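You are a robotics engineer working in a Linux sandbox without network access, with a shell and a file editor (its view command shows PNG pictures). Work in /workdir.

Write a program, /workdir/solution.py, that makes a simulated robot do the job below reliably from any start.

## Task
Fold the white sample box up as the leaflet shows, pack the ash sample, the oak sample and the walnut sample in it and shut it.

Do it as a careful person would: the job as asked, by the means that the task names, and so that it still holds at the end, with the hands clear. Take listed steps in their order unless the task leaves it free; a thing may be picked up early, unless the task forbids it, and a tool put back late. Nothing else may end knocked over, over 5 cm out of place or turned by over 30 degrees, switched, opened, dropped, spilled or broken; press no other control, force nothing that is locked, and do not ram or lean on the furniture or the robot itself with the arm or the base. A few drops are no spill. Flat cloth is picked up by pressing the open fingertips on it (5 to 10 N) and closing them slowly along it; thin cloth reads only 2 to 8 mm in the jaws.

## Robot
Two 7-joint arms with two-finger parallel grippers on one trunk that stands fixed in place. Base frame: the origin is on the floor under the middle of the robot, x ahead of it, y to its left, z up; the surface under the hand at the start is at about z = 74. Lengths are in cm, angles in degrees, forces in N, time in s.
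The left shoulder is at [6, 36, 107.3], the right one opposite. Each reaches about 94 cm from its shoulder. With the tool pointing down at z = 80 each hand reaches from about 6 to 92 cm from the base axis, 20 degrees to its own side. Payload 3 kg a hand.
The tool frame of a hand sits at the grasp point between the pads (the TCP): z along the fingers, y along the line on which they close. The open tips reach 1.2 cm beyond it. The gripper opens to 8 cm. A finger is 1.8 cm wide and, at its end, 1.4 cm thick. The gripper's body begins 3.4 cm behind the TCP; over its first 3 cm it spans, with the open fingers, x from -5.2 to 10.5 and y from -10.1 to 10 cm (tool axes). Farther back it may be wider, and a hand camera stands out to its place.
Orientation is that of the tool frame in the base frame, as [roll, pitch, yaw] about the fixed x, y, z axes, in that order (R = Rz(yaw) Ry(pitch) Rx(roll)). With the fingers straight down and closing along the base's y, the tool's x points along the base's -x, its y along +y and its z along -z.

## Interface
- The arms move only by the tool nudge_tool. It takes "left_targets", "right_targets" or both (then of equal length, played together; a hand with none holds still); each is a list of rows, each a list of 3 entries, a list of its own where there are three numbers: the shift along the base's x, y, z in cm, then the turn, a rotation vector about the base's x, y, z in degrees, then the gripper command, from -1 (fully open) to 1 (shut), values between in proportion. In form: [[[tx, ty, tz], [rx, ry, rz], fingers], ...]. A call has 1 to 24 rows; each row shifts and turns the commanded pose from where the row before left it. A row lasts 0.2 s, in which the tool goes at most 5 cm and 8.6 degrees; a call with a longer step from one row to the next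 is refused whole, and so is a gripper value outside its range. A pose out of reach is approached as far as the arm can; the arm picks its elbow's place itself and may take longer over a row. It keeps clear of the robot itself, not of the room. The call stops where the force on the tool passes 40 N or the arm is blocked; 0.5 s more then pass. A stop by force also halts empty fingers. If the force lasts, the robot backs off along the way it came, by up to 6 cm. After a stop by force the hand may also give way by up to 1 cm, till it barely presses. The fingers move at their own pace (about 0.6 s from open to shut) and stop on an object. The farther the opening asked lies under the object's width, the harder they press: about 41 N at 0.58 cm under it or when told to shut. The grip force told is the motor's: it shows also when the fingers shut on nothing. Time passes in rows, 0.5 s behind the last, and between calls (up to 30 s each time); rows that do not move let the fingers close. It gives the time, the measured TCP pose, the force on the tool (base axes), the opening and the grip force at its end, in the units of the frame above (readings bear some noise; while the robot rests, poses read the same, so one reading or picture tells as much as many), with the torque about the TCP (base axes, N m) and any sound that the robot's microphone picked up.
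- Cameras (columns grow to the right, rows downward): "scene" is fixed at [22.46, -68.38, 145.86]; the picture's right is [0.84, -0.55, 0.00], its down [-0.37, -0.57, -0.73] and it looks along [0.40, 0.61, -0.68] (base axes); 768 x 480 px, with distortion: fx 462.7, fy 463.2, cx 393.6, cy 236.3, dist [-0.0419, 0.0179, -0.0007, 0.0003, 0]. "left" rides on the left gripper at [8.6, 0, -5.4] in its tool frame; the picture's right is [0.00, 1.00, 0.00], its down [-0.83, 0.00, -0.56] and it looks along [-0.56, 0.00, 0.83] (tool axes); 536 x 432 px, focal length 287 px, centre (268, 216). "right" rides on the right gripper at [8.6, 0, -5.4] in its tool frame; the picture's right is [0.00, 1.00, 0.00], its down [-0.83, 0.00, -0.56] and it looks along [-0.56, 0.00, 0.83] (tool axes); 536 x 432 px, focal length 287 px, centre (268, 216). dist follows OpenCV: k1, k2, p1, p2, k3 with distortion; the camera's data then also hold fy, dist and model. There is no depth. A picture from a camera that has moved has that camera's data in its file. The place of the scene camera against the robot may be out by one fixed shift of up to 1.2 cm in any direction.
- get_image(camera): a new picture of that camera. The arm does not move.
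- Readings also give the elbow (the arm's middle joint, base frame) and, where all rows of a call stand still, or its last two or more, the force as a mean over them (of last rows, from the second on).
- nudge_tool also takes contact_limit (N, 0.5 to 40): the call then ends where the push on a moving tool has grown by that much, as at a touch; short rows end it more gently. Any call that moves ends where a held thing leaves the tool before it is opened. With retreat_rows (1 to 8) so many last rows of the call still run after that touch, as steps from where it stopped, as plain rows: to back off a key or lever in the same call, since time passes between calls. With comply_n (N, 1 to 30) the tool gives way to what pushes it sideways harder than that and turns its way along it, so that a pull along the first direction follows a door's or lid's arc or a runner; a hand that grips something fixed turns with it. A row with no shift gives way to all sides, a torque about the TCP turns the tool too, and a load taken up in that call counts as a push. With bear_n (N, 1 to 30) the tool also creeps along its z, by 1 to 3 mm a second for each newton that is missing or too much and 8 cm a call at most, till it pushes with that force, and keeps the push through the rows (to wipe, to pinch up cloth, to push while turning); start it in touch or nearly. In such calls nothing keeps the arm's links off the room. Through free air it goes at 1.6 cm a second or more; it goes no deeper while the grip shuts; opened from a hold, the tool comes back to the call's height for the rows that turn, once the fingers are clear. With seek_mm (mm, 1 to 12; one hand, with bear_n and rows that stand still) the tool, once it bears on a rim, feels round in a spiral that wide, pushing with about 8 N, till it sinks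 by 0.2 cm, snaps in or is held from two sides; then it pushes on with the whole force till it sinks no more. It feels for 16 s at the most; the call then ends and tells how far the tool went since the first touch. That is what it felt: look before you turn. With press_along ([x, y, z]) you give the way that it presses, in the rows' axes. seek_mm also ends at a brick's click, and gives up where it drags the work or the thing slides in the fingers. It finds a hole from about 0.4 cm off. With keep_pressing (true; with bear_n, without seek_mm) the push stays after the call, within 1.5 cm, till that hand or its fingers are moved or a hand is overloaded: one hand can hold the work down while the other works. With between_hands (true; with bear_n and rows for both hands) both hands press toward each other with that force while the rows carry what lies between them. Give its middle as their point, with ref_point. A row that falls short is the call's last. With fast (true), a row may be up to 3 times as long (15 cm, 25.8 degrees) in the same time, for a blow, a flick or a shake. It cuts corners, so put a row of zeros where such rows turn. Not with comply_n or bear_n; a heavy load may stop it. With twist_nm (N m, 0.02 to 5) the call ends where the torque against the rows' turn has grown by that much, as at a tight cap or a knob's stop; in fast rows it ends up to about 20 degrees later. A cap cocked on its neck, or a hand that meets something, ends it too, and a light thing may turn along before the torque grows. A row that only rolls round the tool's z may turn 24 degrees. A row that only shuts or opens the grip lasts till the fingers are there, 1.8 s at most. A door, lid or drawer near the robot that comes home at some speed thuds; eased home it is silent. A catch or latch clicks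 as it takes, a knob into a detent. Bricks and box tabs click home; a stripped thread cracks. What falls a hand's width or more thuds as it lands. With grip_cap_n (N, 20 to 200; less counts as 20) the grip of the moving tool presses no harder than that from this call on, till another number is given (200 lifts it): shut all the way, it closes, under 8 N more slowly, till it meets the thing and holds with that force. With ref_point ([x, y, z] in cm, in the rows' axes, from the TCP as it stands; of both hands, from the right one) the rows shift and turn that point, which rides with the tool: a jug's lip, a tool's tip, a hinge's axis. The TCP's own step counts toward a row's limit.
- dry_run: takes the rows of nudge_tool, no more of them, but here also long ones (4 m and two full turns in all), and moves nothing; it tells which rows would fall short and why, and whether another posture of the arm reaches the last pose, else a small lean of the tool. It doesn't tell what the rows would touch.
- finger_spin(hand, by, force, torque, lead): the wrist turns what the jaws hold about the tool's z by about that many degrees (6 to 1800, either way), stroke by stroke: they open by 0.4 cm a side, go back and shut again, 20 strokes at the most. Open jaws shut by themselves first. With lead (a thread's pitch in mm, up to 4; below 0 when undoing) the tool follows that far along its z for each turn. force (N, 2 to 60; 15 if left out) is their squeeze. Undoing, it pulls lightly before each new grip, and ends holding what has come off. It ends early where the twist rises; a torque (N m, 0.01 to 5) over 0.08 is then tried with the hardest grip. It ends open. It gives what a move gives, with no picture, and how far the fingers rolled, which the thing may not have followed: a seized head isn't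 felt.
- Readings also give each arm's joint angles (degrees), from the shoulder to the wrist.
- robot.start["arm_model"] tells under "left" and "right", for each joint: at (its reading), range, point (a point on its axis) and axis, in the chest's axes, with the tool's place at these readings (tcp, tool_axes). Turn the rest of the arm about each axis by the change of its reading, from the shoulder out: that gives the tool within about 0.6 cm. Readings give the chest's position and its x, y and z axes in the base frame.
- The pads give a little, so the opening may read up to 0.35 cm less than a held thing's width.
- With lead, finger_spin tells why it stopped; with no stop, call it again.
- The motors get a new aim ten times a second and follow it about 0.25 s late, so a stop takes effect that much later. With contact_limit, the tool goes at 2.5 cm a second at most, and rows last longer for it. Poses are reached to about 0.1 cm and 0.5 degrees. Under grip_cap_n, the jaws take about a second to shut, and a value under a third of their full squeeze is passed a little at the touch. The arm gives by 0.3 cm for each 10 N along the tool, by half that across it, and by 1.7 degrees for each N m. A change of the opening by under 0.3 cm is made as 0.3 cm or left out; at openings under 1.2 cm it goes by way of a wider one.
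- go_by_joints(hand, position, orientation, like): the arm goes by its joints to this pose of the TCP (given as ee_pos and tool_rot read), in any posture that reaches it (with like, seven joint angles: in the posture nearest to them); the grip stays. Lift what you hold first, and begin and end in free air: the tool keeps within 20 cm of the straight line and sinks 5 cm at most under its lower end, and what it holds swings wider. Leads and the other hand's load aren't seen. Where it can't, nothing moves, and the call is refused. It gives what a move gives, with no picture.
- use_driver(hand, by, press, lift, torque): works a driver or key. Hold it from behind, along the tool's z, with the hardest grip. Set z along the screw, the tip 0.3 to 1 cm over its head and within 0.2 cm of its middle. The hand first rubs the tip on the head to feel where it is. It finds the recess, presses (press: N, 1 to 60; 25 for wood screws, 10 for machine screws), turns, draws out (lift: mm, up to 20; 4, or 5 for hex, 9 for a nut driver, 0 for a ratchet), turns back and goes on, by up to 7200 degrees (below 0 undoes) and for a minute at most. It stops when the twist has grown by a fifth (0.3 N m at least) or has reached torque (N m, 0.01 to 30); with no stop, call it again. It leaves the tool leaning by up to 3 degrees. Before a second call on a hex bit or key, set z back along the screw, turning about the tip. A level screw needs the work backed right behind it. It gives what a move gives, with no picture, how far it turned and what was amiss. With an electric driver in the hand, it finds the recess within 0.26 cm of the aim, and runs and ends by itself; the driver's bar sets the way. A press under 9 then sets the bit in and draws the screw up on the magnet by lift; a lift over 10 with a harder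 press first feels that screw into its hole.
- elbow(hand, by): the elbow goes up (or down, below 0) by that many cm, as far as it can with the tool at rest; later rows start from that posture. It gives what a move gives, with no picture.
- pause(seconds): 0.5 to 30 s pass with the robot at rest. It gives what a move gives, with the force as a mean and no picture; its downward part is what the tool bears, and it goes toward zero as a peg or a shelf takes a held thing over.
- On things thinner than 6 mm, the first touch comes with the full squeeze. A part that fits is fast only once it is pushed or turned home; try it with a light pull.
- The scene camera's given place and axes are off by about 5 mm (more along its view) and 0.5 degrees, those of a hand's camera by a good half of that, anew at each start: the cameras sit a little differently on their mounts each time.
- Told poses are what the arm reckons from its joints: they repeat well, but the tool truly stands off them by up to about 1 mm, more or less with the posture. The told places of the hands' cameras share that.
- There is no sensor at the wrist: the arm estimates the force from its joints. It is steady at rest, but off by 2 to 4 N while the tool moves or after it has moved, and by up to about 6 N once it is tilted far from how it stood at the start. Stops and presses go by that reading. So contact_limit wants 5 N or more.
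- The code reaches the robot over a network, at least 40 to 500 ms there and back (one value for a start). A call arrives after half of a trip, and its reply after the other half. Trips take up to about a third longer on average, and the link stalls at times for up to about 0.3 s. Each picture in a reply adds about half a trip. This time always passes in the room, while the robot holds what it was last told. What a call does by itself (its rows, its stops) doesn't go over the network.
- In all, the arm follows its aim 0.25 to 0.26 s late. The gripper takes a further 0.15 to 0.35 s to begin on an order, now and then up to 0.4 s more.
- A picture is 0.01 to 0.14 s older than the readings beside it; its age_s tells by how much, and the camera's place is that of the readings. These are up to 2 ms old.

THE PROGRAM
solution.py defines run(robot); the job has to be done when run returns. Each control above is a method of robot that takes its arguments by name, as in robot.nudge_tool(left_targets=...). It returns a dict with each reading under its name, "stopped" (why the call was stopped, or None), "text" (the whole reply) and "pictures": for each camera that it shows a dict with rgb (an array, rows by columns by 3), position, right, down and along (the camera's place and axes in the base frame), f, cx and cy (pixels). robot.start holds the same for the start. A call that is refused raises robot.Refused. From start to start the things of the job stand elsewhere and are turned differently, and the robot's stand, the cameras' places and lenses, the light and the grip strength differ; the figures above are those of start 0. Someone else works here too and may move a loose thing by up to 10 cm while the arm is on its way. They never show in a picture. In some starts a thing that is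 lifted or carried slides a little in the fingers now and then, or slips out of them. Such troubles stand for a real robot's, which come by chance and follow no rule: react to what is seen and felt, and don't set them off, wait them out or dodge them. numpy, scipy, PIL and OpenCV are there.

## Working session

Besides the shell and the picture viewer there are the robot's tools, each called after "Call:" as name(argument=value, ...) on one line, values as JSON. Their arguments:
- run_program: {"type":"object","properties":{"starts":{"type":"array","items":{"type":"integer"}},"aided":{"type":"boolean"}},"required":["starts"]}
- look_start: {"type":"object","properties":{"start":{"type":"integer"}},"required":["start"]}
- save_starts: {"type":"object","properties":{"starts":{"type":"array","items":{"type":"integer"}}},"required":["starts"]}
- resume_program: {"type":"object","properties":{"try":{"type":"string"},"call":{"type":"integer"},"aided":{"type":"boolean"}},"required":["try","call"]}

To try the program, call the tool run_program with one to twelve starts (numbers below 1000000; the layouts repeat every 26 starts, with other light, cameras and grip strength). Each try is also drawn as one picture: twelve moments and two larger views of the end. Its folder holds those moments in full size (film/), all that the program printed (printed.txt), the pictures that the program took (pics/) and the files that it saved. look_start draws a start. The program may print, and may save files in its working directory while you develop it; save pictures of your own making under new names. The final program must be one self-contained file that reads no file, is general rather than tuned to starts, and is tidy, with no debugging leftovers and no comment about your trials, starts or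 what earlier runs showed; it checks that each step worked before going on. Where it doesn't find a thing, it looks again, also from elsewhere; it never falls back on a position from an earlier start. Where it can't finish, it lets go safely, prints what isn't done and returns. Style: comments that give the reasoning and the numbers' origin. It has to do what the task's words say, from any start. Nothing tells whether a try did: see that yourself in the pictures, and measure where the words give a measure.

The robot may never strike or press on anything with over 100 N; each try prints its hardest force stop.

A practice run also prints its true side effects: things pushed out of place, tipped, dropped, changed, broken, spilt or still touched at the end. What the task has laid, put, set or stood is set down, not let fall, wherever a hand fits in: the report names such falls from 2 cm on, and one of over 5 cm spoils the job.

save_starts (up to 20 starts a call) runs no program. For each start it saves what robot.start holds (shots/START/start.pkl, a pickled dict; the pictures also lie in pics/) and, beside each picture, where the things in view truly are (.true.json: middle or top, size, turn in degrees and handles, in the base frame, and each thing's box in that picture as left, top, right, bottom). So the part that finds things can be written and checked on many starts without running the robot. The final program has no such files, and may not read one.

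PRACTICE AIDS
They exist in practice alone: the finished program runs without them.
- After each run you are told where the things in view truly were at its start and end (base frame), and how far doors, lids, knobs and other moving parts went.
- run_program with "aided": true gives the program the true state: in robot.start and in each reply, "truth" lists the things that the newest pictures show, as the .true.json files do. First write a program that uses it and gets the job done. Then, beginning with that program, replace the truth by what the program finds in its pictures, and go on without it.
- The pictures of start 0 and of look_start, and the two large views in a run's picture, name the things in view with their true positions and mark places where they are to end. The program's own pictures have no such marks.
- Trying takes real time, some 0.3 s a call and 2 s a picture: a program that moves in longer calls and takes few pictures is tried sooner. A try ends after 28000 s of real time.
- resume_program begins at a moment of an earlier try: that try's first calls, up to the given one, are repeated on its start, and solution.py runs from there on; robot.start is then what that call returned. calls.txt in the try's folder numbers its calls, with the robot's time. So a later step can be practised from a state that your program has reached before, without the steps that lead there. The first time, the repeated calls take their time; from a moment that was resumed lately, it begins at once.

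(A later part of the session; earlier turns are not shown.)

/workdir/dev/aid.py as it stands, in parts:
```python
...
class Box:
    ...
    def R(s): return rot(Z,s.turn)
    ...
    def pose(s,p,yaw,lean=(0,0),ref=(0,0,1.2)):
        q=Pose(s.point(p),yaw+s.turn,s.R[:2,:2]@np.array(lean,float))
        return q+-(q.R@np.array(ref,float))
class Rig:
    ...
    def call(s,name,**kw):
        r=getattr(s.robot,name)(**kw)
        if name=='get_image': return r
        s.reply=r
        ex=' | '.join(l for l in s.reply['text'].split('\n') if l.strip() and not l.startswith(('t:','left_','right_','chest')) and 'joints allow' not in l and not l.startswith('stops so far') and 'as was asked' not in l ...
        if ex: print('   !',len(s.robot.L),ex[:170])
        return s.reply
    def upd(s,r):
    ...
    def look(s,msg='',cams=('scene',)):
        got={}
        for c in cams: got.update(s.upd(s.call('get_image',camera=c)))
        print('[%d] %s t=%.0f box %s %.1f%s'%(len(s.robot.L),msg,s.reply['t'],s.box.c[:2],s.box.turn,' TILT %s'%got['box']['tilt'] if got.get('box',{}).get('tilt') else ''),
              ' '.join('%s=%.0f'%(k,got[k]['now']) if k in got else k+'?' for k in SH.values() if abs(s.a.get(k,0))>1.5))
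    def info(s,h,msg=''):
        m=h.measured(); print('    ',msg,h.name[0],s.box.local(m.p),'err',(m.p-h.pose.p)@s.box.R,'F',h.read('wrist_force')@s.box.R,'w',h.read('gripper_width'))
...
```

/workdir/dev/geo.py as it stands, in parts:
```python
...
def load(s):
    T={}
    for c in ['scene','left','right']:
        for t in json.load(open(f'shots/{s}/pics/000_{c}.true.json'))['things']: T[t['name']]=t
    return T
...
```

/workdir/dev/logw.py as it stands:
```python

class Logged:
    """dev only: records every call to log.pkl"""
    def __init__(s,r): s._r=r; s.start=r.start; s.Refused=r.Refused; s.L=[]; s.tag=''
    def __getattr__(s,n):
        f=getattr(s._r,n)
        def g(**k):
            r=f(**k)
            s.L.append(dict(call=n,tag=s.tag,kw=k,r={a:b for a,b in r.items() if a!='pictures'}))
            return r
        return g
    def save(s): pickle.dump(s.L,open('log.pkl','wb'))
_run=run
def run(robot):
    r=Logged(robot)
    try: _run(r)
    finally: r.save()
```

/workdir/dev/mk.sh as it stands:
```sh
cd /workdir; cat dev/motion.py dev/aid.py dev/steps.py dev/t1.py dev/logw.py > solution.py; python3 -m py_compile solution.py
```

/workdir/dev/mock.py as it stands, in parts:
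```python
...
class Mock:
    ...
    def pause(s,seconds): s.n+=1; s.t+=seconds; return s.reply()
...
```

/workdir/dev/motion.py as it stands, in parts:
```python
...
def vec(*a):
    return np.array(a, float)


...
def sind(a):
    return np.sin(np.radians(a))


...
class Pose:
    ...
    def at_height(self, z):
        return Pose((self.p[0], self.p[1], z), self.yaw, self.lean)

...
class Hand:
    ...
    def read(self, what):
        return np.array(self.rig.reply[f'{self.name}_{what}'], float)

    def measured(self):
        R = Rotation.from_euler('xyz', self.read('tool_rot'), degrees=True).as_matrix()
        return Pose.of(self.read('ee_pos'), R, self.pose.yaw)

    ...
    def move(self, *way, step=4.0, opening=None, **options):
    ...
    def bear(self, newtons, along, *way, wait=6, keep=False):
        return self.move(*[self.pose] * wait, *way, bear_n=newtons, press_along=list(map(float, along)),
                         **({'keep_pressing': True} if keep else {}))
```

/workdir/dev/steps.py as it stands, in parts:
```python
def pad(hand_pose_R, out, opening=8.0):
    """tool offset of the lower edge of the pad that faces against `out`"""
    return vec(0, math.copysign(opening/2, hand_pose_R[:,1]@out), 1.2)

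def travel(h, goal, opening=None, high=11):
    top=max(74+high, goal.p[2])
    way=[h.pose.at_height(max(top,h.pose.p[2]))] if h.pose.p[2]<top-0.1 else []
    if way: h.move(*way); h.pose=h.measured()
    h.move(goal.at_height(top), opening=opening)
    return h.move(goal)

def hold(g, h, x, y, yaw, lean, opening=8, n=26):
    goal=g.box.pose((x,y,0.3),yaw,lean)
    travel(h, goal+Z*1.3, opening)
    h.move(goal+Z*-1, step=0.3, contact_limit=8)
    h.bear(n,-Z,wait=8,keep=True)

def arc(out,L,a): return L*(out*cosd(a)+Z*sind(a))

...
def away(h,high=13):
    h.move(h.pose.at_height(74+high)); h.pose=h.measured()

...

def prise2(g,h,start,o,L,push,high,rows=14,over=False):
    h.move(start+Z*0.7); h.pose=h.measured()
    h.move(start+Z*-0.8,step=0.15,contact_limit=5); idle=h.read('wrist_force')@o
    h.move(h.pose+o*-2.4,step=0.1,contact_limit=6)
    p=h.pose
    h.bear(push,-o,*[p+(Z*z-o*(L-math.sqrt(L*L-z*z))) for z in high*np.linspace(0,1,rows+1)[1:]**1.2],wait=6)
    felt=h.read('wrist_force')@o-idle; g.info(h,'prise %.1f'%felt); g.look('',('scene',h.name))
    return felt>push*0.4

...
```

```bash
cd /workdir; cat dev/both.py dev/showlog.py dev/mont.py; ls runs/031_start10 runs/031_start10/pics; python3 dev/both.py - 0:31
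```

```text
import pickle,numpy as np,sys,glob
np.set_printoptions(suppress=True,linewidth=250,precision=1)
run=sorted(glob.glob('runs/*'))[-1] if sys.argv[1]=='-' else glob.glob('runs/'+sys.argv[1]+'*')[0]
L=pickle.load(open(run+'/log.pkl','rb'))
sel=[i for a in sys.argv[2:] for i in range(int(a.split(':')[0]),int(a.split(':')[-1])+1)]
for i,l in enumerate(L,1):
    r=l['r']
    if 'left_ee_pos' in r and i in sel: print(i,round(r['t']),*['%s%s %s %s'%(h[0].upper() if h+'_targets' in l['kw'] else h[0],' '.join('%.2f'%v for v in r[h+'_ee_pos']),np.array(r[h+'_wrist_force']),r[h+'_gripper_width']) for h in ('left','right')],'STOP' if r['stopped'] else '')
import sys,glob,pickle; sys.path.insert(0,'dev')
from kin import *
np.set_printoptions(suppress=True,linewidth=250,precision=1)
run=sorted(glob.glob('runs/*'))[-1] if sys.argv[1]=='-' else glob.glob('runs/'+sys.argv[1]+'*')[0]
L=pickle.load(open(run+'/log.pkl','rb')); M=model()
a=int(sys.argv[2]) if len(sys.argv)>2 else 0; b=int(sys.argv[3]) if len(sys.argv)>3 else 9999
for i,l in enumerate(L,1):
    r=l['r']
    if not a<=i<=b or l['call'] in('get_image','dry_run'): continue
    q={h:np.radians(r[h+'_joint angles']) for h in M}
    d,u,v=gap(*[body(M[h],q[h],r[h+'_gripper_width']) for h in M])
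    hs=[h for h in M if h+'_targets' in l['kw'] or l['kw'].get('hand')==h] or list(M)
    o='%d %.0f %s'%(i,r['t'],l['tag'])
    for h in hs:
        o+=' %s%s F%s w%.1f'%(h[0],np.array2string(np.array(r[h+'_ee_pos']),precision=2),np.array(r[h+'_wrist_force']),r[h+'_gripper_width'])
        if 'q' in sys.argv: o+=' q%s'%np.degrees(q[h]).round().astype(int)
    print(o,'gap %.1f %s/%s'%(d,NAMES[u],NAMES[v]),'STOP' if r['stopped'] else '','LEANT' if 'leant' in r['text'] else '')
import cv2,glob,sys,numpy as np,os
# usage: mont.py run cam cols scale [crop l t r b] [sel i,j,..]
run=sorted(glob.glob('runs/*'))[-1] if sys.argv[1]=='-' else glob.glob('runs/'+sys.argv[1]+'*')[0]
cam,cols,sc=sys.argv[2],int(sys.argv[3]),float(sys.argv[4])
a=sys.argv[5:]
f=sorted(glob.glob(f'{run}/pics/*{cam}.png' if cam!='all' else f'{run}/pics/*.png'))
crop=None
if 'crop' in a: i=a.index('crop'); crop=list(map(int,a[i+1:i+5]))
if 'sel' in a:
    q=a[a.index('sel')+1]
    f=f[slice(*[int(x) if x else None for x in q.split(':')])] if ':' in q else [f[int(i)] for i in q.split(',')]
ims=[]
for x in f:
    im=cv2.imread(x)
    if crop: im=im[crop[1]:crop[3],crop[0]:crop[2]]
    im=cv2.resize(im,None,fx=sc,fy=sc,interpolation=cv2.INTER_CUBIC if sc>1 else cv2.INTER_AREA)
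    cv2.putText(im,os.path.basename(x)[:-4],(3,14),0,.5,(0,0,255),1); ims.append(im)
H=max(i.shape[0] for i in ims);W=max(i.shape[1] for i in ims)
ims=[cv2.copyMakeBorder(i,0,H-i.shape[0],0,W-i.shape[1],0) for i in ims]
while len(ims)%cols: ims.append(ims[0]*0)
cv2.imwrite('v/a.png',np.vstack([np.hstack(ims[i:i+cols]) for i in range(0,len(ims),cols)]))
print(run,len(f))
runs/031_start10:
calls.txt
film
film.png
log.pkl
pics
printed.txt
solution.py

runs/031_start10/pics:
243_scene.json
243_scene.png
258_scene.json
258_scene.png
259_right.json
259_right.png
265_scene.json
265_scene.png
266_right.json
266_right.png
272_scene.json
272_scene.png
273_right.json
273_right.png
2 311 L49.86 3.56 87.52 [1.4 1.  0.3] 4.02 r40.32 -10.00 87.96 [-0.3 -0.2  0.6] 2.97 
3 314 l49.77 3.52 87.60 [0.8 1.4 1.2] 4.02 R56.36 -39.49 87.21 [-1.1  0.7  1.7] 2.97 
4 314 l49.77 3.51 87.59 [1.  1.3 1.1] 4.02 R56.36 -39.50 87.19 [-0.9 -0.2  1.7] 2.97 
5 318 L48.91 -20.43 85.10 [0.3 1.5 0.4] 6.0 r56.38 -39.47 87.20 [-1.1  0.   1.2] 2.97 
6 319 L48.90 -20.41 76.90 [-0.8  1.1  0.6] 6.0 r56.38 -39.49 87.19 [-2.   0.2  2.3] 2.97 
7 321 L48.97 -20.43 75.66 [0.8 1.7 0.5] 6.0 r56.37 -39.49 87.19 [-0.8 -0.1  1.8] 2.97 STOP
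8 323 L48.97 -20.44 75.61 [-2.6  9.1 23.4] 6.0 r56.34 -39.46 87.23 [-0.9 -0.2  1.8] 2.97 
9 325 l48.97 -20.45 75.61 [-2.9  9.7 23.8] 6.0 R58.17 -30.42 85.08 [-2.4  1.   1.5] 7.95 
10 326 l48.98 -20.45 75.61 [-2.4  8.2 22.6] 6.0 R58.15 -30.45 76.09 [-0.9 -0.9  2.7] 7.95 
11 327 l48.98 -20.45 75.61 [-2.7  8.8 23.3] 6.0 R58.15 -30.45 76.11 [-0.8 -0.7  2.7] 7.95 
12 329 l48.98 -20.46 75.61 [-2.4  8.8 23.3] 6.0 R58.19 -30.44 75.71 [-1.4 -1.3  1.4] 7.95 STOP
13 331 l48.98 -20.48 75.61 [-2.   8.1 23.2] 6.0 R57.51 -30.49 75.70 [ 1.6 -0.7  1. ] 7.98 STOP
14 336 l48.75 -20.63 75.61 [-6.2  5.9 24. ] 6.0 R54.49 -30.39 77.41 [-0.7  0.   2.4] 7.95 
17 337 l48.76 -20.64 75.61 [-6.1  5.5 23.8] 6.0 R57.73 -30.90 77.43 [-1.1  1.1  1.6] 7.95 
18 338 l48.76 -20.64 75.61 [-6.3  6.  24.5] 6.0 R57.72 -30.86 76.06 [0.9 0.4 0.3] 7.95 
19 339 l48.76 -20.64 75.61 [-6.   5.4 24.1] 6.0 R57.72 -30.82 75.74 [-1.6  0.9  0.9] 7.95 STOP
20 341 l48.77 -20.64 75.61 [-5.8  5.3 23.8] 6.0 R57.44 -30.89 75.73 [-0.7 -1.3  1.7] 7.95 STOP
21 345 l48.73 -20.70 75.62 [-5.4  3.1 22.9] 6.0 R53.63 -30.83 78.26 [-1.5  1.6  1.3] 7.95 
24 346 l48.73 -20.70 75.62 [-5.6  3.4 24.1] 6.0 R57.59 -30.99 78.29 [-1.6 -1.   2. ] 7.95 
25 348 l48.74 -20.70 75.62 [-5.7  3.5 23.6] 6.0 R57.74 -31.05 76.00 [-1.6 -1.7  2.6] 7.95 
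26 349 l48.74 -20.70 75.62 [-5.3  3.2 23.1] 6.0 R57.66 -31.02 75.70 [-2.9 -1.2  4.4] 7.95 STOP
27 352 l48.75 -20.70 75.62 [-5.3  3.  23.2] 6.0 R56.89 -30.98 75.73 [ 0.3 -0.1  1.1] 7.98 STOP
28 357 l48.69 -20.74 75.62 [-6.7  2.2 22.9] 6.0 R53.43 -30.91 78.26 [-0.8 -0.2  1.7] 7.95 
31 358 l48.69 -20.74 75.62 [-6.2  1.9 22.8] 6.0 R57.32 -31.26 78.27 [-0.2 -0.4  1.3] 7.95 
```

```bash
cd /workdir; python3 dev/mont.py - all 3 0.9 sel 1:7
```

```text
runs/031_start10 6
```

View /workdir/v/a.png

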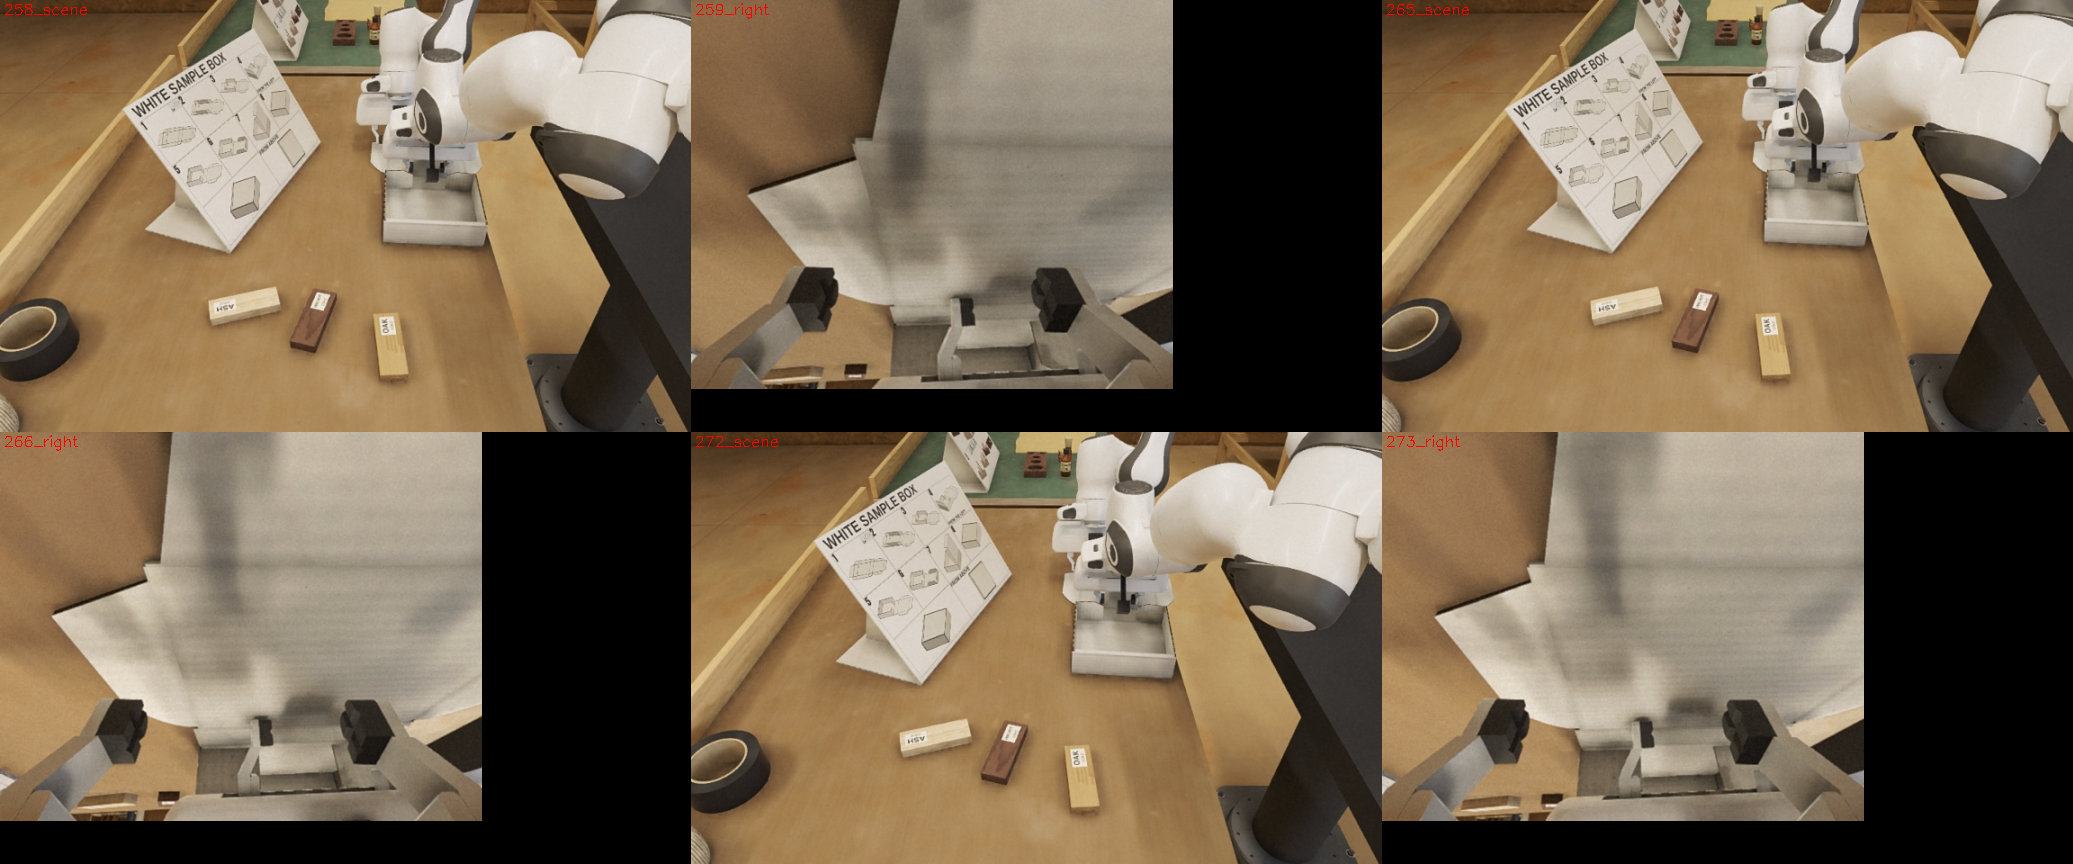

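```bash
cd /workdir; ls runs | tr '\n' ' '; python3 - <<'E'
import pickle,glob,numpy as np
for n in ('019','020','028'):
    f=glob.glob(f'runs/{n}*/log.pkl')
    if not f: continue
    L=pickle.load(open(f[0],'rb')); print(n,len(L))
    for i,l in enumerate(L):
        k=l['kw']
        if 'bear_n' in k and not k.get('keep_pressing'):
            h='left' if 'left_targets' in k else 'right'
            for j in (i-2,i-1,i):
                r=L[j]['r']
                if h+'_ee_pos' in r: print('  ',j+1,round(r['t'],1),h[0],r[h+'_ee_pos'],r[h+'_tool_rot'],r[h+'_wrist_force'],L[j]['kw'].get('bear_n',''),len(L[j]['kw'].get(h+'_targets',[])))
E
```

```text
003_start4 004_start6 005_start6 006_start6 007_start6 008_start6 009_start6 010_start10 011_start10 012_start10 013_start10 014_start10 015_start10 016_start10 017_start10 018_start10 019_start10 020_start10 021_start10 022_start10 023_start10 024_start10 025_start10 026_start10 027_start10 028_start10 029_start10 030_start10 031_start10 019 24
020 92
   12 55.5 r [60.11, -8.94, 75.63] [177.5, 19.8, -89.7] [-3.0, -1.4, 2.8]  10
   13 57.8 r [59.59, -8.96, 75.63] [177.6, 19.8, -89.7] [0.9, -0.2, 2.5]  15
   14 60.6 r [58.32, -8.9, 77.6] [177.6, 19.7, -89.8] [-1.9, 1.0, -0.8] 14 11
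   15 61.6 r [60.14, -8.99, 75.78] [177.4, 20.2, -89.7] [-0.8, 1.5, 0.4]  2
   16 63.6 r [59.28, -8.94, 75.84] [177.5, 20.2, -89.7] [-0.8, -1.5, 1.6]  10
   17 66.3 r [57.68, -9.08, 78.93] [177.7, 20.2, -89.8] [3.9, -1.1, 1.0] 10 11
   24 74.3 r [38.14, -9.01, 75.03] [-167.9, 15.0, -89.1] [-0.3, 0.4, 2.0]  5
   25 76.3 r [39.02, -9.0, 75.08] [-167.9, 15.1, -89.1] [-1.2, -0.4, 3.0]  10
   26 79.1 r [40.63, -9.05, 78.77] [-167.9, 14.9, -89.0] [-6.4, 0.8, -0.8] 10 11
028 48
   6 252.0 l [48.81, 11.04, 75.46] [-177.4, 0.1, 179.4] [-1.4, -0.8, 0.9]  10
   7 254.9 l [48.86, 10.17, 75.45] [-177.4, 0.1, 179.4] [-0.4, 1.1, 1.1]  24
   8 256.4 l [48.95, 9.81, 75.44] [-177.7, 0.1, 179.4] [1.1, 7.7, 0.4] 9 5
   7 254.9 l [48.86, 10.17, 75.45] [-177.4, 0.1, 179.4] [-0.4, 1.1, 1.1]  24
   8 256.4 l [48.95, 9.81, 75.44] [-177.7, 0.1, 179.4] [1.1, 7.7, 0.4] 9 5
   9 261.4 l [48.93, 8.66, 79.51] [-177.7, 0.1, 179.4] [2.6, 6.2, 0.6] 9 22
```

```bash
cd /workdir; cat dev/kin.py dev/mock.py; cat dev/rect.py
```

```text
import numpy as np, pickle, math
from scipy.spatial.transform import Rotation as Rot
def rodr(a,t):
    K=np.array([[0,-a[2],a[1]],[a[2],0,-a[0]],[-a[1],a[0],0]]); return np.eye(3)+math.sin(t)*K+(1-math.cos(t))*K@K
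class Arm:
    def __init__(s,m,chest=(0,0,107.3)):
        s.q0=np.radians(m['at']); s.lim=np.radians(m['range']); s.pt=np.array(m['point'])+chest
        s.ax=np.array(m['axis']); s.ax/=np.linalg.norm(s.ax,axis=1)[:,None]
        s.tcp=np.array(m['tcp'])+chest; u,_,v=np.linalg.svd(np.array(m['tool_axes']).T); s.R0=u@v
    def fk(s,q):
        R=np.eye(3); t=np.zeros(3); P=[];Ax=[]
        for i in range(7):
            P.append(R@s.pt[i]+t); Ax.append(R@s.ax[i])
            Ri=rodr(s.ax[i],q[i]-s.q0[i]); t=t+R@(s.pt[i]-Ri@s.pt[i]); R=R@Ri
        return R@s.tcp+t,R@s.R0,np.array(P),np.array(Ax)
    def ik(s,p,R,q,it=40,pull=0.0,qp=None):
        q=q.copy()
        for k in range(it):
            pe,Re,P,Ax=s.fk(q)
            e=np.r_[p-pe,30*Rot.from_matrix(R@Re.T).as_rotvec()]
            if np.abs(e).max()<0.01 and not (pull and k<it-8): break
            J=np.vstack([np.cross(Ax,pe-P).T,30*Ax.T])
            n=np.linalg.norm(e); ee=e*min(1,6/max(n,1e-9))
            Ji=J.T@np.linalg.inv(J@J.T+0.5*np.eye(6)); dq=Ji@ee
            if pull and k<it-8: dq+=pull*(np.eye(7)-Ji@J)@(qp-q)
            q=np.clip(q+dq,s.lim[:,0],s.lim[:,1])
        return q,np.linalg.norm(e)
    def spheres(s,q):
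        p,R,P,Ax=s.fk(q); S,U,E,W,F=P[1],P[2],P[3],P[4],P[6]
        n=lambda v:v/np.linalg.norm(v)
        z5=Ax[4]*np.sign(Ax[4]@(W-E)); sg=1 if s.pt[0,1]>0 else -1; y5=sg*Ax[5]; up=-R[:,2]; x6=n((F-W)-up*((F-W)@up))
        o=[(S+(U-S)*k,6.5) for k in (0.3,0.55,0.8)]+[(E+Ax[3]*k,6.2) for k in (-5,0,5)]
        o+=[(W+z5*a+y5*b,r) for a,b,r in ((-32,0,6),(-26,0,6),(-21,2,5.8),(-16,5,4.6),(-11,7.5,3.6),(-6,8,4),(0,8,5),(0,4,5.2))]
        o+=[(W+x6*a+up*b+y5*c,r) for a,b,c,r in ((0,0,-0.5,4.7),(4.4,1.5,0,4.9),(8.8,3.7,0,4.6),(8.8,-1,0,4.7))]
        o+=[(p+R@np.array(c),r) for c,r in (((0,0,-13),4.6),((0,4*sg,-13),3.2),((0,7.3*sg,-13),3.0))]
        return np.array([np.r_[c,r] for c,r in o])
def hand_spheres(p,R,w):
    o=[((0,y,z),r) for y in np.linspace(-7.6,7.6,7) for z,r in ((-5.7,2.4),(-7.6,3.0))]
    o+=[((-3.7,0,z),1.8) for z in (-5.4,-7)]+[((8.8,0,-5.5),2.2),((5.5,0,-6.5),1.0)]
    for sg in (-1,1): o+=[((0,sg*(w/2+0.7),0.4),0.9),((0,sg*(w/2+0.9),-1),1.05),((0,sg*(w/2+1.3),-2.5),1.35)]
    return np.array([np.r_[p+R@np.array(c),r] for c,r in o])
def gap(a,b):
    d=np.linalg.norm(a[:,None,:3]-b[None,:,:3],axis=2)-a[:,3:]-b[:,3]
    i,j=np.unravel_index(d.argmin(),d.shape); return d[i,j],i,j
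def model(start=0):
    d=pickle.load(open(f'/workdir/shots/{start}/start.pkl','rb'))
    return {h:Arm(d['arm_model'][h]) for h in ('left','right')}
def body(arm,q,w):
    p,R,_,_=arm.fk(q); return np.vstack([arm.spheres(q),hand_spheres(p,R,w)])
NAMES=['upper']*3+['elbow']*3+['fore']*6+['wrist5']*2+['link6']*4+['link7']*3+['hand']*14+['block']*2+['cam']*2+['finger']*6
"""kinematic stand-in: reports reach, joint limits and arm/arm gaps of a program"""
import sys,pickle,runpy,traceback; sys.path.insert(0,'/workdir/dev')
from kin import *
np.set_printoptions(suppress=True,linewidth=200,precision=1)
class Refused(Exception): pass
class Mock:
    Refused=Refused
    def __init__(s,start=10,box=None,log=None):
        s.M=model(start); d=pickle.load(open(f'/workdir/shots/{start}/start.pkl','rb')); s.d=d
        src=d if log is None else log
        s.q={h:np.radians(src[h+'_joint angles']) for h in s.M}; s.w={h:src[h+'_gripper_width'] for h in s.M}
        s.p={h:np.array(src[h+'_ee_pos']) for h in s.M}; s.R={h:Rot.from_euler('xyz',src[h+'_tool_rot'],degrees=True).as_matrix() for h in s.M}
        s.F={h:[0,0,0] for h in s.M}; s.box=box; s.t=0; s.n=0; s.start=dict(d); s.start.update(s.reply()); s.start['truth']=s.truth(); s.quiet=False
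    def truth(s): return [dict(name='white sample box',centre=[s.box[0],s.box[1],74.1],yaw=s.box[2]+180,tilt=0)] if s.box else []
    def reply(s,stopped=None):
        r=dict(stopped=stopped,text='',t=s.t)
        for h in s.M:
            r.update({h+'_ee_pos':list(s.p[h]),h+'_tool_rot':list(Rot.from_matrix(s.R[h]).as_euler('xyz',degrees=True)),h+'_wrist_force':s.F[h],h+'_wrist_torque':[0,0,0],h+'_gripper_width':s.w[h],h+'_grasp_force':0,h+'_joint angles':list(np.degrees(s.q[h]))})
        return r
    def get_image(s,camera): s.n+=1; return dict(truth=s.truth(),pictures=s.d['pictures'],text='')
    def pause(s,seconds): s.n+=1; s.t+=seconds; return s.reply()
    def nudge_tool(s,left_targets=None,right_targets=None,**k):
        s.n+=1; T={h:t for h,t in (('left',left_targets),('right',right_targets)) if t}
        n=len(next(iter(T.values()))); assert 1<=n<=24 and all(len(t)==n for t in T.values())
        for h in T: s.F[h]=list(-k['bear_n']*np.array(k['press_along'])) if 'bear_n' in k else [0,0,0]
        worst=(99,); bad={}; stopped=None; low=99
        for i in range(n):
            for h,t in T.items():
                d,rv,g=t[i]; assert np.linalg.norm(d)<=5.001 and np.linalg.norm(rv)<=8.6 and -1<=g<=1,(d,rv,g)
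                s.p[h]=s.p[h]+d; s.R[h]=Rot.from_rotvec(rv,degrees=True).as_matrix()@s.R[h]; s.w[h]=4*(1-g)
                tips=min((s.p[h]+s.R[h]@np.array([0,sg*(s.w[h]/2+1.0),1.2]))[2] for sg in (-1,1))
                if 'contact_limit' in k:
                    if d[2]<-0.05 and tips<74.1 and k['contact_limit']<8.5 and not (k['contact_limit']==8 and d[2]<-0.35): s.p[h][2]+=74.1-tips; stopped='touch'
                    if abs(d[2])<0.01 and k['contact_limit']==6 and (i+1)*np.linalg.norm(d)>0.55: stopped='touch'
                s.q[h],e=s.M[h].ik(s.p[h],s.R[h],s.q[h],it=30)
                if e>0.3: bad[h]='%s unreachable by %.1f q=%s'%(h,e,np.degrees(s.q[h]).round())
                elif np.degrees(s.q[h][3])<35: bad.setdefault(h,'%s nearly stretched q4=%.0f'%(h,np.degrees(s.q[h][3])))
                hs=hand_spheres(s.p[h],s.R[h],s.w[h])[:18]; low=min(low,(hs[:,2]-hs[:,3]).min()-74)
            d,u,v=gap(*[body(s.M[h],s.q[h],s.w[h]) for h in s.M]); worst=min(worst,(d,NAMES[u],NAMES[v]))
            s.t+=0.2
            if stopped: break
        s.t+=0.7
        if worst[0]<2.5 or bad or low<0.7:
            where=[f.name+':%d'%f.lineno for f in traceback.extract_stack() if f.filename.endswith('solution.py') and f.name not in('g','call','move','run','bear')]
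            print('  MOCK',s.n,'>'.join(where),'gap %.1f %s/%s'%worst if worst[0]<2.5 else '',*bad.values(),'low %.1f'%low if low<0.7 else '')
        return s.reply(stopped)
if __name__=='__main__':
    import os,io,contextlib; os.chdir('/tmp')
    box=tuple(map(float,sys.argv[1].split(',')))
    log=None
    if len(sys.argv)>2:
        import glob; L=pickle.load(open(glob.glob('/workdir/runs/'+sys.argv[2]+'*')[0]+'/log.pkl','rb'))
        log=[l['r'] for l in L[:int(sys.argv[3]) if len(sys.argv)>3 else None] if 'left_ee_pos' in l['r']][-1]
    m=Mock(10,box,log); f=io.StringIO()
    try:
        with contextlib.redirect_stdout(f): runpy.run_path('/workdir/solution.py')['run'](m)
    finally: print('\n'.join(l for l in f.getvalue().split('\n') if 'MOCK' in l)[:5000]); print('mock done',m.n,'calls',round(m.t),'s')
import cv2,json,numpy as np,glob,sys
def loadpic(f):
    d=json.load(open(f.replace('.png','.json'))); d['rgb']=cv2.imread(f)[...,::-1].copy()
    for k in ('position','right','down','along'): d[k]=np.array(d[k])
    return d
def proj(p,X):
    d=X-p['position']; z=d@p['along']; x=d@p['right']/z; y=d@p['down']/z
    if 'dist' in p:
        k1,k2,p1,p2,k3=p['dist']; r=x*x+y*y; k=1+r*(k1+r*(k2+r*k3))
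        x,y=x*k+2*p1*x*y+p2*(r+2*x*x),y*k+p1*(r+2*y*y)+2*p2*x*y
    return np.stack([p['cx']+p['f']*x,p['cy']+p.get('fy',p['f'])*y],-1)
def rect(p,c,th,xr,yr,k,z=74.3):
    xs=np.arange(xr[0],xr[1],1/k); ys=np.arange(yr[0],yr[1],1/k)
    Y,X=np.meshgrid(ys,xs)
    co,si=np.cos(th),np.sin(th)
    P=np.stack([c[0]+co*X-si*Y,c[1]+si*X+co*Y,X*0+z],-1)
    uv=proj(p,P).astype(np.float32)
    return cv2.remap(p['rgb'][...,::-1],uv[...,0],uv[...,1],cv2.INTER_CUBIC)
if __name__=='__main__':
    f=sorted(glob.glob('runs/004_start6/pics/*right.png'))[1:]
    k=26
    out=np.hstack([rect(loadpic(f[i]),(62.7,-19.0),np.radians(0.3),(-16,16),yr,k) for i,yr in ((2,(-36,-16)),(1,(-16,0)),(0,(0,22)))])
    for y in range(-35,22,5):
        cv2.line(out,((y+36)*k,0),((y+36)*k,12),(0,0,255)); cv2.putText(out,str(y),((y+36)*k,24),0,.5,(0,0,255))
    for x in range(-15,16,5):
        cv2.line(out,(0,(x+16)*k),(12,(x+16)*k),(0,0,255)); cv2.putText(out,str(x),(14,(x+16)*k),0,.5,(0,0,255))
    cv2.imwrite('v/a.png',out)
```

```bash
cd /workdir
cat > dev/t1.py <<'E'
def probe(g,h,P,edge,out,L,push,key,sink=0.08):
    o=g.box.R@out
    travel(h,P(edge+out*0.6)+Z*0.7,high=7); h.pose=h.measured()
    h.move(P(edge+out*0.6)+Z*-0.8,step=0.15,contact_limit=5)
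    h.move(h.pose+Z*-sink); g.info(h,'down')
    h.bear(push,-o,wait=10); p=h.pose; g.info(h,'in')
    zs=L*0.6*np.linspace(0,1,19)[1:]**1.2
    for i in range(0,18,3):
        z0=zs[i-1] if i else 0
        arcp=lambda z: Z*z-o*(L-math.sqrt(L*L-z*z))
        p=h.pose+-arcp(z0)
        h.bear(push,-o,*[p+arcp(z) for z in zs[i:i+3]],wait=0)
        got=g.upd(g.call('get_image',camera=h.name)); g.info(h,'%s=%.1f turn %.1f'%(key,got[key]['now'] if key in got else -99,g.box.turn))
        if abs(h.read('wrist_force')@o)<4: break
    h.move(P(edge+out*0.8).at_height(h.pose.p[2])); g.look('end',(h.name,))
def run(robot):
    g=Rig(robot,(0,90)); g.look('start'); L,R=g.left,g.right; b=g.box
    hold(g,L,-3,-16.2,-90,(0,12),opening=8,n=30)
    R.move(opening=0)
    probe(g,R,lambda p:b.pose(p,0,(0,0),(0.9,0,1.2)),vec(12.9,-24.5,0),X,4.2,14,'LW')
    away(R)
    probe(g,R,lambda p:b.pose(p,90,(0,0),(-0.9,0,1.2)),vec(-3,-34.1,0),-Y,4.25,14,'FL')
    away(R)
E
sh dev/mk.sh; sed -n 200,208p runs/031_start10/calls.txt | cut -c1-100; python3 dev/mock.py 49.3,-4.9,-2 031 4
```

```text
200 307.6 s get_image
201 309.9 s nudge_tool
202 309.9 s get_image
203 311.2 s nudge_tool
204 313.6 s nudge_tool
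205 314.4 s nudge_tool
206 317.5 s nudge_tool
207 318.9 s nudge_tool
208 320.9 s nudge_tool

mock done 46 calls 49 s
```

Call:
resume_program(try="031_start10", call=205, aided=true)

```text
start 10: the program ran to its end; ended at 361 s after 42 calls; force stops 0; side effects: sample box lid is still touched; picture: runs/032_start10/film.png
truly, at the start (base frame, cm): white sample box middle [52.4, -2.3, 74.1], turned 164.0 degrees; ash sample middle [82.0, 19.7, 74.8], turned 18.0 degrees; white sample box inside top [52.3, -2.4, 74.3], turned 164.0 degrees; oak sample middle [59.0, 27.0, 74.8], turned -86.0 degrees; walnut sample middle [70.5, 22.2, 74.8], turned -104.0 degrees; white sample box back wall middle [49.3, -12.9, 74.1], turned to -0.0 degrees (shut 90.0, open 0.0); white sample box right back ear middle [38.2, -9.7, 74.1], turned to 0.0 degrees (shut 90.0, open 0.0); white sample box right side middle [41.2, 1.0, 74.1], turned to -0.0 degrees (shut 90.0, open 0.0); white sample box left back ear middle [60.4, -16.1, 74.1], turned to 0.0 degrees (shut 90.0, open 0.0); white sample box left side middle [63.5, -5.5, 74.1], turned to 0.0 degrees (shut 90.0, open 0.0); white sample box lid middle [46.3, -23.1, 74.1], turned to -0.0 degrees (shut 90.0, open 0.0); white sample box front wall middle [55.5, 8.4, 74.1], turned to -0.0 degrees (shut 90.0, open 0.0); white sample box right lid wing middle [36.1, -20.5, 74.1], turned to 0.0 degrees (shut 90.0, open 0.0); white sample box right front ear middle [44.4, 11.8, 74.1], turned to -0.0 degrees (shut 90.0, open 0.0); white sample box wall top middle [56.3, 11.1, 74.1], turned to -0.0 degrees (shut 90.0, open 0.0); white sample box left lid wing middle [56.4, -26.4, 74.1], turned to 0.0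 degrees (shut 90.0, open 0.0)
truly, at the end (base frame, cm): white sample box middle [49.5, -5.1, 74.2], turned 178.0 degrees; ash sample middle [82.0, 19.7, 74.8], turned 18.0 degrees; white sample box inside top [49.5, -5.3, 74.3], turned 178.0 degrees; oak sample middle [59.0, 27.0, 74.8], turned -86.0 degrees; walnut sample middle [70.5, 22.2, 74.8], turned -104.0 degrees; white sample box back wall middle [49.1, -16.2, 74.1], turned to -0.1 degrees (shut 90.0, open 0.0); white sample box lid middle [48.7, -26.8, 74.1], turned to 0.2 degrees (shut 90.0, open 0.0); white sample box right back ear middle [42.7, -13.4, 76.7], turned to 85.0 degrees (shut 90.0, open 0.0); white sample box right lid wing middle [38.1, -26.7, 74.2], turned to 0.5 degrees (shut 90.0, open 0.0); white sample box left back ear middle [55.6, -13.8, 76.7], turned to 86.6 degrees (shut 90.0, open 0.0); white sample box lid flap middle [48.3, -36.9, 74.4], turned to 8.3 degrees (shut 90.0, open 0.0); white sample box left lid wing middle [59.3, -27.5, 74.2], turned to 0.3 degrees (shut 90.0, open 0.0); white sample box right side middle [40.3, -4.8, 76.6], turned to 88.7 degrees (shut 90.0, open 0.0); white sample box left side middle [58.7, -5.5, 76.6], turned to 88.7 degrees (shut 90.0, open 0.0); white sample box inner wall middle [49.8, 2.9, 76.8], turned to 99.7 degrees (shut 90.0, open 0.0); white sample box wall top middle [49.8, 3.2, 79.1], turned to 79.3 degrees (shut 90.0, open 0.0)
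truly, parts that move: white sample box back wall turns from 90 (shut) to 0 (open) degrees: -0 at the start, -0.2 to -0 on the way, -0.1 at the end; white sample box right back ear turns from 90 (shut) to 0 (open) degrees: 0 at the start, 0 to 85.1 on the way, 85 at the end; white sample box right side turns from 90 (shut) to 0 (open) degrees: -0 at the start, -0 to 88.8 on the way, 88.7 at the end; white sample box left back ear turns from 90 (shut) to 0 (open) degrees: 0 at the start, 0 to 86.6 on the way, 86.6 at the end; white sample box left side turns from 90 (shut) to 0 (open) degrees: 0 at the start, 0 to 88.8 on the way, 88.7 at the end; white sample box lid turns from 90 (shut) to 0 (open) degrees: -0 at the start, -0 to 0.2 on the way, 0.2 at the end; white sample box front wall turns from 90 (shut) to 0 (open) degrees: -0 at the start, -0 to 89.5 on the way, 89.5 at the end; white sample box right lid wing turns from 90 (shut) to 0 (open) degrees: 0 at the start, 0 to 0.5 on the way, 0.5 at the end
[1] start t=314 box [49.35 -4.85] -1.6 LS=89 RS=89 RFE=90 LBE=87 RBE=85 FW=90 WT=79 IW=100
     down r [ 14.45 -24.53   1.3 ] err [-0.01  0.01  0.08] F [-0.56 -1.42  4.3 ] w 0.0
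     in r [ 13.59 -24.77   1.37] err [0. 0. 0.] F [13.54 -4.73  2.2 ] w 0.0
     LW=4.3 turn -2.2 r [ 13.68 -24.46   1.59] err [0. 0. 0.] F [14.35 -3.66 -0.2 ] w 0.0
     LW=9.2 turn -2.5 r [ 13.68 -24.3    1.98] err [0. 0. 0.] F [14.27 -3.59 -1.1 ] w 0.0
     LW=12.7 turn -2.5 r [ 13.63 -24.17   2.34] err [0. 0. 0.] F [ 9.97 -3.68  0.6 ] w 0.0
   ! 18 the right forearm leant on something, up to 9 N
     LW=0.2 turn -2.5 r [ 12.86 -23.99   2.78] err [0. 0. 0.] F [-2.93 -1.63  2.4 ] w 0.0
[21] end t=340 box [49.55 -5.15] -2.2 LS=89 RS=89 RFE? LBE=87 RBE=85 FW? WT=79 IW=100
     down r [ -2.98 -35.64   1.26] err [0.02 0.01 0.08] F [-1.49 -0.36  2.4 ] w 0.0
     in r [ -2.91 -34.85   1.26] err [0. 0. 0.] F [ -1.41 -15.17   3.4 ] w 0.0
     FL=2.8 turn -2.2 r [ -2.92 -34.85   1.47] err [0. 0. 0.] F [  1.57 -14.65   0.1 ] w 0.0
     FL=8.0 turn -2.2 r [ -2.91 -34.79   1.84] err [0. 0. 0.] F [ -0.19 -13.22   0.3 ] w 0.0
     FL=13.6 turn -2.2 r [ -2.93 -34.73   2.28] err [0. 0. 0.] F [ -0.6  -12.83   1.2 ] w 0.0
     FL=19.2 turn -2.2 r [ -2.96 -34.57   2.76] err [0. 0. 0.] F [ -0.9  -13.04   2.4 ] w 0.0
     FL=25.8 turn -2.2 r [ -2.93 -34.38   3.25] err [0. 0. 0.] F [ -1.7  -12.98   2.2 ] w 0.0
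     FL=8.3 turn -2.2 r [ -2.99 -33.62   3.72] err [0. 0. 0.] F [-0.97  1.76  0.9 ] w 0.0
[41] end t=360 box [49.55 -5.15] -2.2 LS=89 RS=89 RFE? LBE=87 RBE=85 FW? WT=79 IW=100 FL=8
```

```bash
cd /workdir; python3 dev/showlog.py - 9 20 q; python3 - <<'E'
import pickle
L=pickle.load(open('/workdir/runs/032_start10/log.pkl','rb'))
print(L[17]['r']['left_joint angles'],L[17]['r']['left_elbow'],L[17]['r']['right_elbow']); print(L[17]['r']['text'][-600:])
E
ls runs/032_start10/film
```

```text
9 331  r[ 63.13 -29.78  75.3 ] F[-0.8 -1.3  4. ] w0.0 q[ -2  37   7 119 -11  24  15] gap 4.2 hand/hand STOP 
10 332  r[ 63.12 -29.77  75.3 ] F[-0.6 -1.4  4.3] w0.0 q[ -2  37   7 119 -11  24  15] gap 4.1 hand/hand  
11 334  r[ 62.25 -29.99  75.37] F[13.4 -5.1  2.2] w0.0 q[ -5  36  10 121 -15  23  18] gap 3.2 hand/hand  
12 336  r[ 62.26 -30.01  75.59] F[14.2 -4.2 -0.2] w0.0 q[ -5  36  10 122 -15  23  18] gap 3.2 hand/hand  
14 337  r[ 62.18 -29.98  75.98] F[14.1 -4.2 -1.1] w0.0 q[ -5  35  10 122 -15  23  18] gap 3.2 hand/hand  
16 338  r[ 62.14 -29.85  76.34] F[ 9.8 -4.1  0.6] w0.0 q[ -5  35  10 122 -14  24  18] gap 3.2 hand/hand  
18 340  r[ 61.37 -29.7   76.78] F[-3.  -1.5  2.4] w0.0 q[ -5  34  10 123 -14  24  18] gap 2.5 hand/hand  LEANT
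20 340  r[ 63.2  -30.35  76.74] F[-1.6  0.   3.5] w0.0 q[ -6  35  10 120 -13  26  17] gap 4.6 hand/hand  
[10.3, 67.9, 50.6, 92.6, -62.0, 40.8, -7.5] [35.6, 24.2, 114.3] [30.29, -36.71, 129.2]
.3, 67.9, 50.6, 92.6, -62.0, 40.8, -7.5]
left_elbow: [35.6, 24.2, 114.3]
right_ee_pos: [61.37, -29.7, 76.78]
right_tool_rot: [180.0, 0.0, 178.3]
right_wrist_force: [-3.0, -1.5, 2.4]
right_wrist_torque: [-0.06, -0.39, -0.17]
right_gripper_width: 0.0
right_grasp_force: 31.7
right_joint angles: [-5.3, 33.5, 10.4, 123.3, -13.9, 24.3, 17.9]
right_elbow: [30.29, -36.71, 129.2]
right joints allow a turn about the tool's z of: [0.0, -260.0]
the right forearm leant on something, up to 9 N
chest position: [-0.05, 0.04, 107.29]
chest axes: [[1.0, 0.0, 0.0006], [0.0, 1.0, -0.0004], [-0.0006, 0.0004, 1.0]]
00_308s.png
01_308s.png
02_314s.png
03_314s.png
04_314s.png
05_331s.png
06_331s.png
07_349s.png
08_349s.png
09_349s.png
10_361s.png
11_361s.png
```

View /workdir/runs/032_start10/film.png

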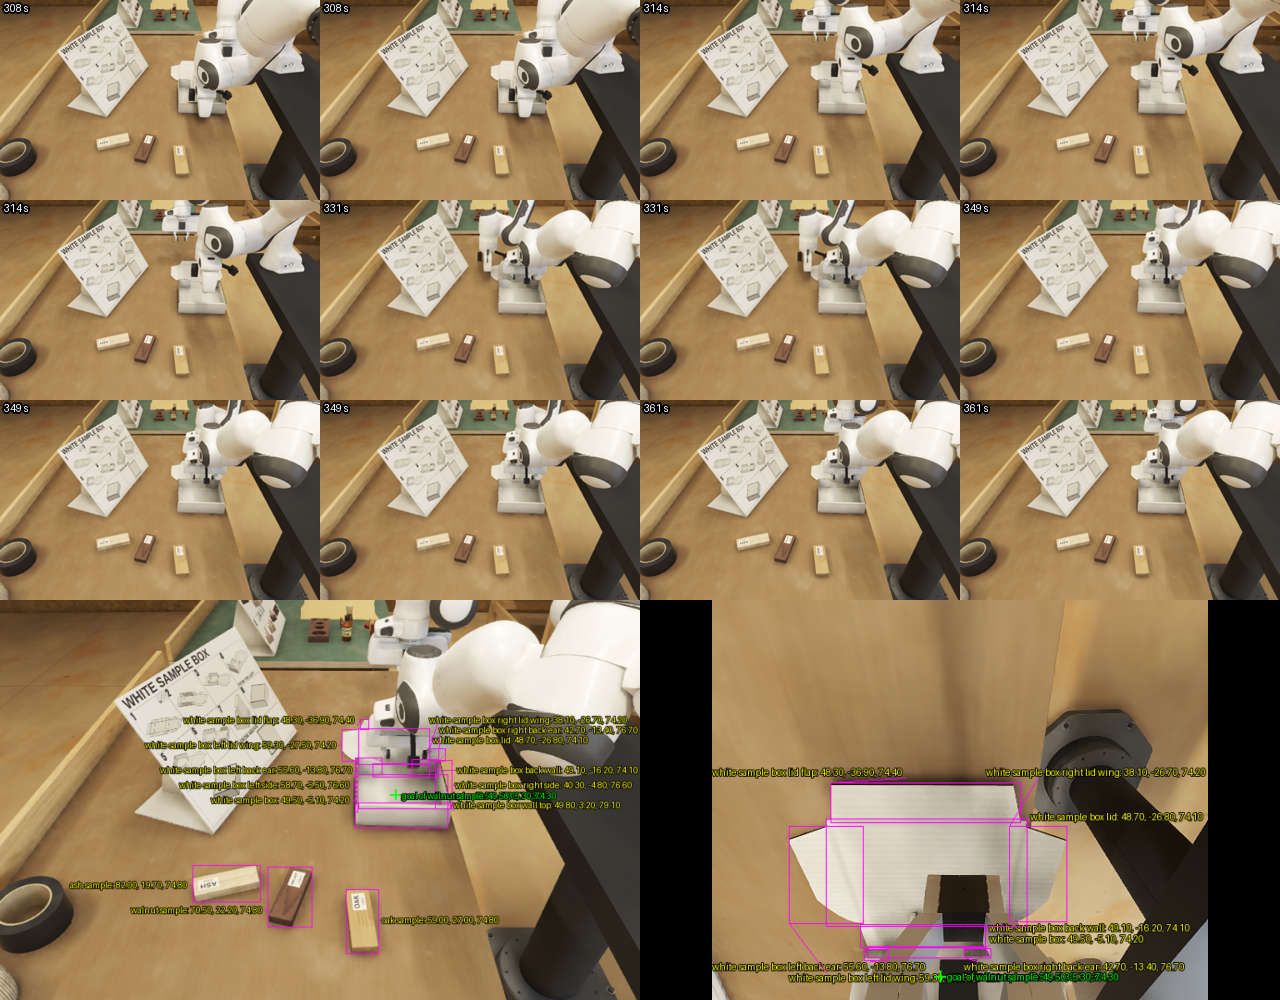

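```bash
cd /workdir
python3 - <<'E'
s=open('dev/steps.py').read()
s=s[:s.index('def prise2(')]
s+='''
class Edge:
    """free edge of a panel and the hand that works it"""
    def __init__(s,g,h,hinge,out,L,yaw,lean,opening=8):
        s.g,s.h,s.hinge,s.out,s.L,s.yaw,s.lean,s.opening=g,h,vec(*hinge,0),out,L,yaw,np.array(lean,float),opening
    def P(s,p,tilt=0):
        b=s.g.box; lean=s.lean+tilt*s.out[:2]; R=b.pose((0,0,0),s.yaw,lean).R; o=b.R@s.out
        ref=pad(R,o,s.opening) if s.opening else vec(-math.copysign(0.9,R[:,0]@o),0,1.2)
        return b.pose(s.hinge+p,s.yaw,lean,ref)
    def E(s,a,off=0.0,tilt=2.5):
        if a<=90: return s.P(Z*(0.15-0.9)+arc(s.out,s.L,a)+s.out*(0.15*sind(a)+off),tilt)
        return s.P(Z*0.15+arc(s.out,s.L-0.9,a)+arc(s.out,0.15+off,a-90),tilt)
    def prise(s,push,stages,tilt):
        g,h=s.g,s.h; o=g.box.R@s.out
        start=s.P(s.out*(s.L+0.6),tilt)
        travel(h,start+Z*0.8,s.opening,high=s.high); s.high=0
        if not h.move(start+Z*-0.9,step=0.15,contact_limit=5): h.move(h.pose+Z*-0.08)
        idle=h.read('wrist_force')@o
        h.bear(push,-o,wait=10); a0=0
        for a in stages:
            n=math.ceil(s.L*math.radians(a-a0)/(0.14 if a<=30 else 0.25)); p=h.pose+-arc(o,s.L,a0)
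            h.bear(push,-o,*[p+arc(o,s.L,v) for v in np.linspace(a0,a,n+1)[1:]],wait=0); a0=a
            felt=h.read('wrist_force')@o-idle; g.info(h,'prise %d: %.1f'%(a,felt))
            if felt<0.4*push: return False
        return True
    def back(s,tilt):
        s.h.move(s.P(s.out*(s.L+0.6),tilt).at_height(s.h.pose.p[2]),step=1.5)
    def lift(s,over=False):
        s.high=11; tilt=10 if over else 2.5 if s.opening else 0
        if not over:
            for k in range(4):
                ok=s.prise(16+k,(15,29),tilt); s.back(tilt); s.g.look('nick',('scene',s.h.name))
                if ok: break
            else: raise RuntimeError
        if not s.prise(10,(25,48),tilt): raise RuntimeError
        s.tilt=tilt
    def fold(s,start,goal,wait,tilt):
        g,h=s.g,s.h
        h.move(*[s.E(a,-0.1,s.tilt+(tilt-s.tilt)*k) for a,k in zip(np.linspace(start,goal,12),np.linspace(0,1,12))],step=0.7,contact_limit=20)
        g.info(h,'over'); g.pause(wait); g.look('held',('scene',h.name))
        h.move(*[s.E(a,0.6,tilt) for a in np.linspace(goal,goal*0.52,6)],step=1.5); away(h); g.look('rest',('scene',h.name))

def lid_flaps(g):
    L,R=g.left,g.right
    for sx in (1,-1):
        hold(g,L,-1.3*sx,-16,-90,(0,10),opening=8,n=30)
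        e=Edge(g,R,(sx*8.68,-25),sx*X,4.2,90,(0,-12)); e.lift(over=sx<0); e.fold(55,162,12,8)
    e=Edge(g,R,(0,-29.85),-Y,4.25,90,(0,0),0); e.lift(); e.fold(55,170,12,10)
'''
open('dev/steps.py','w').write(s)
E
cat > dev/t1.py <<'E'
def run(robot):
    g=Rig(robot,(0,90)); g.look('start'); L,R=g.left,g.right; b=g.box
    lid_flaps(g)
E
sh dev/mk.sh; python3 dev/mock.py 49.3,-4.9,-2 031 4
```

```text
  MOCK 23 lid_flaps:359>fold:351 gap 2.4 block/block 
  MOCK 43 lid_flaps:359>fold:351 gap 2.4 block/block 
mock done 75 calls 139 s
```

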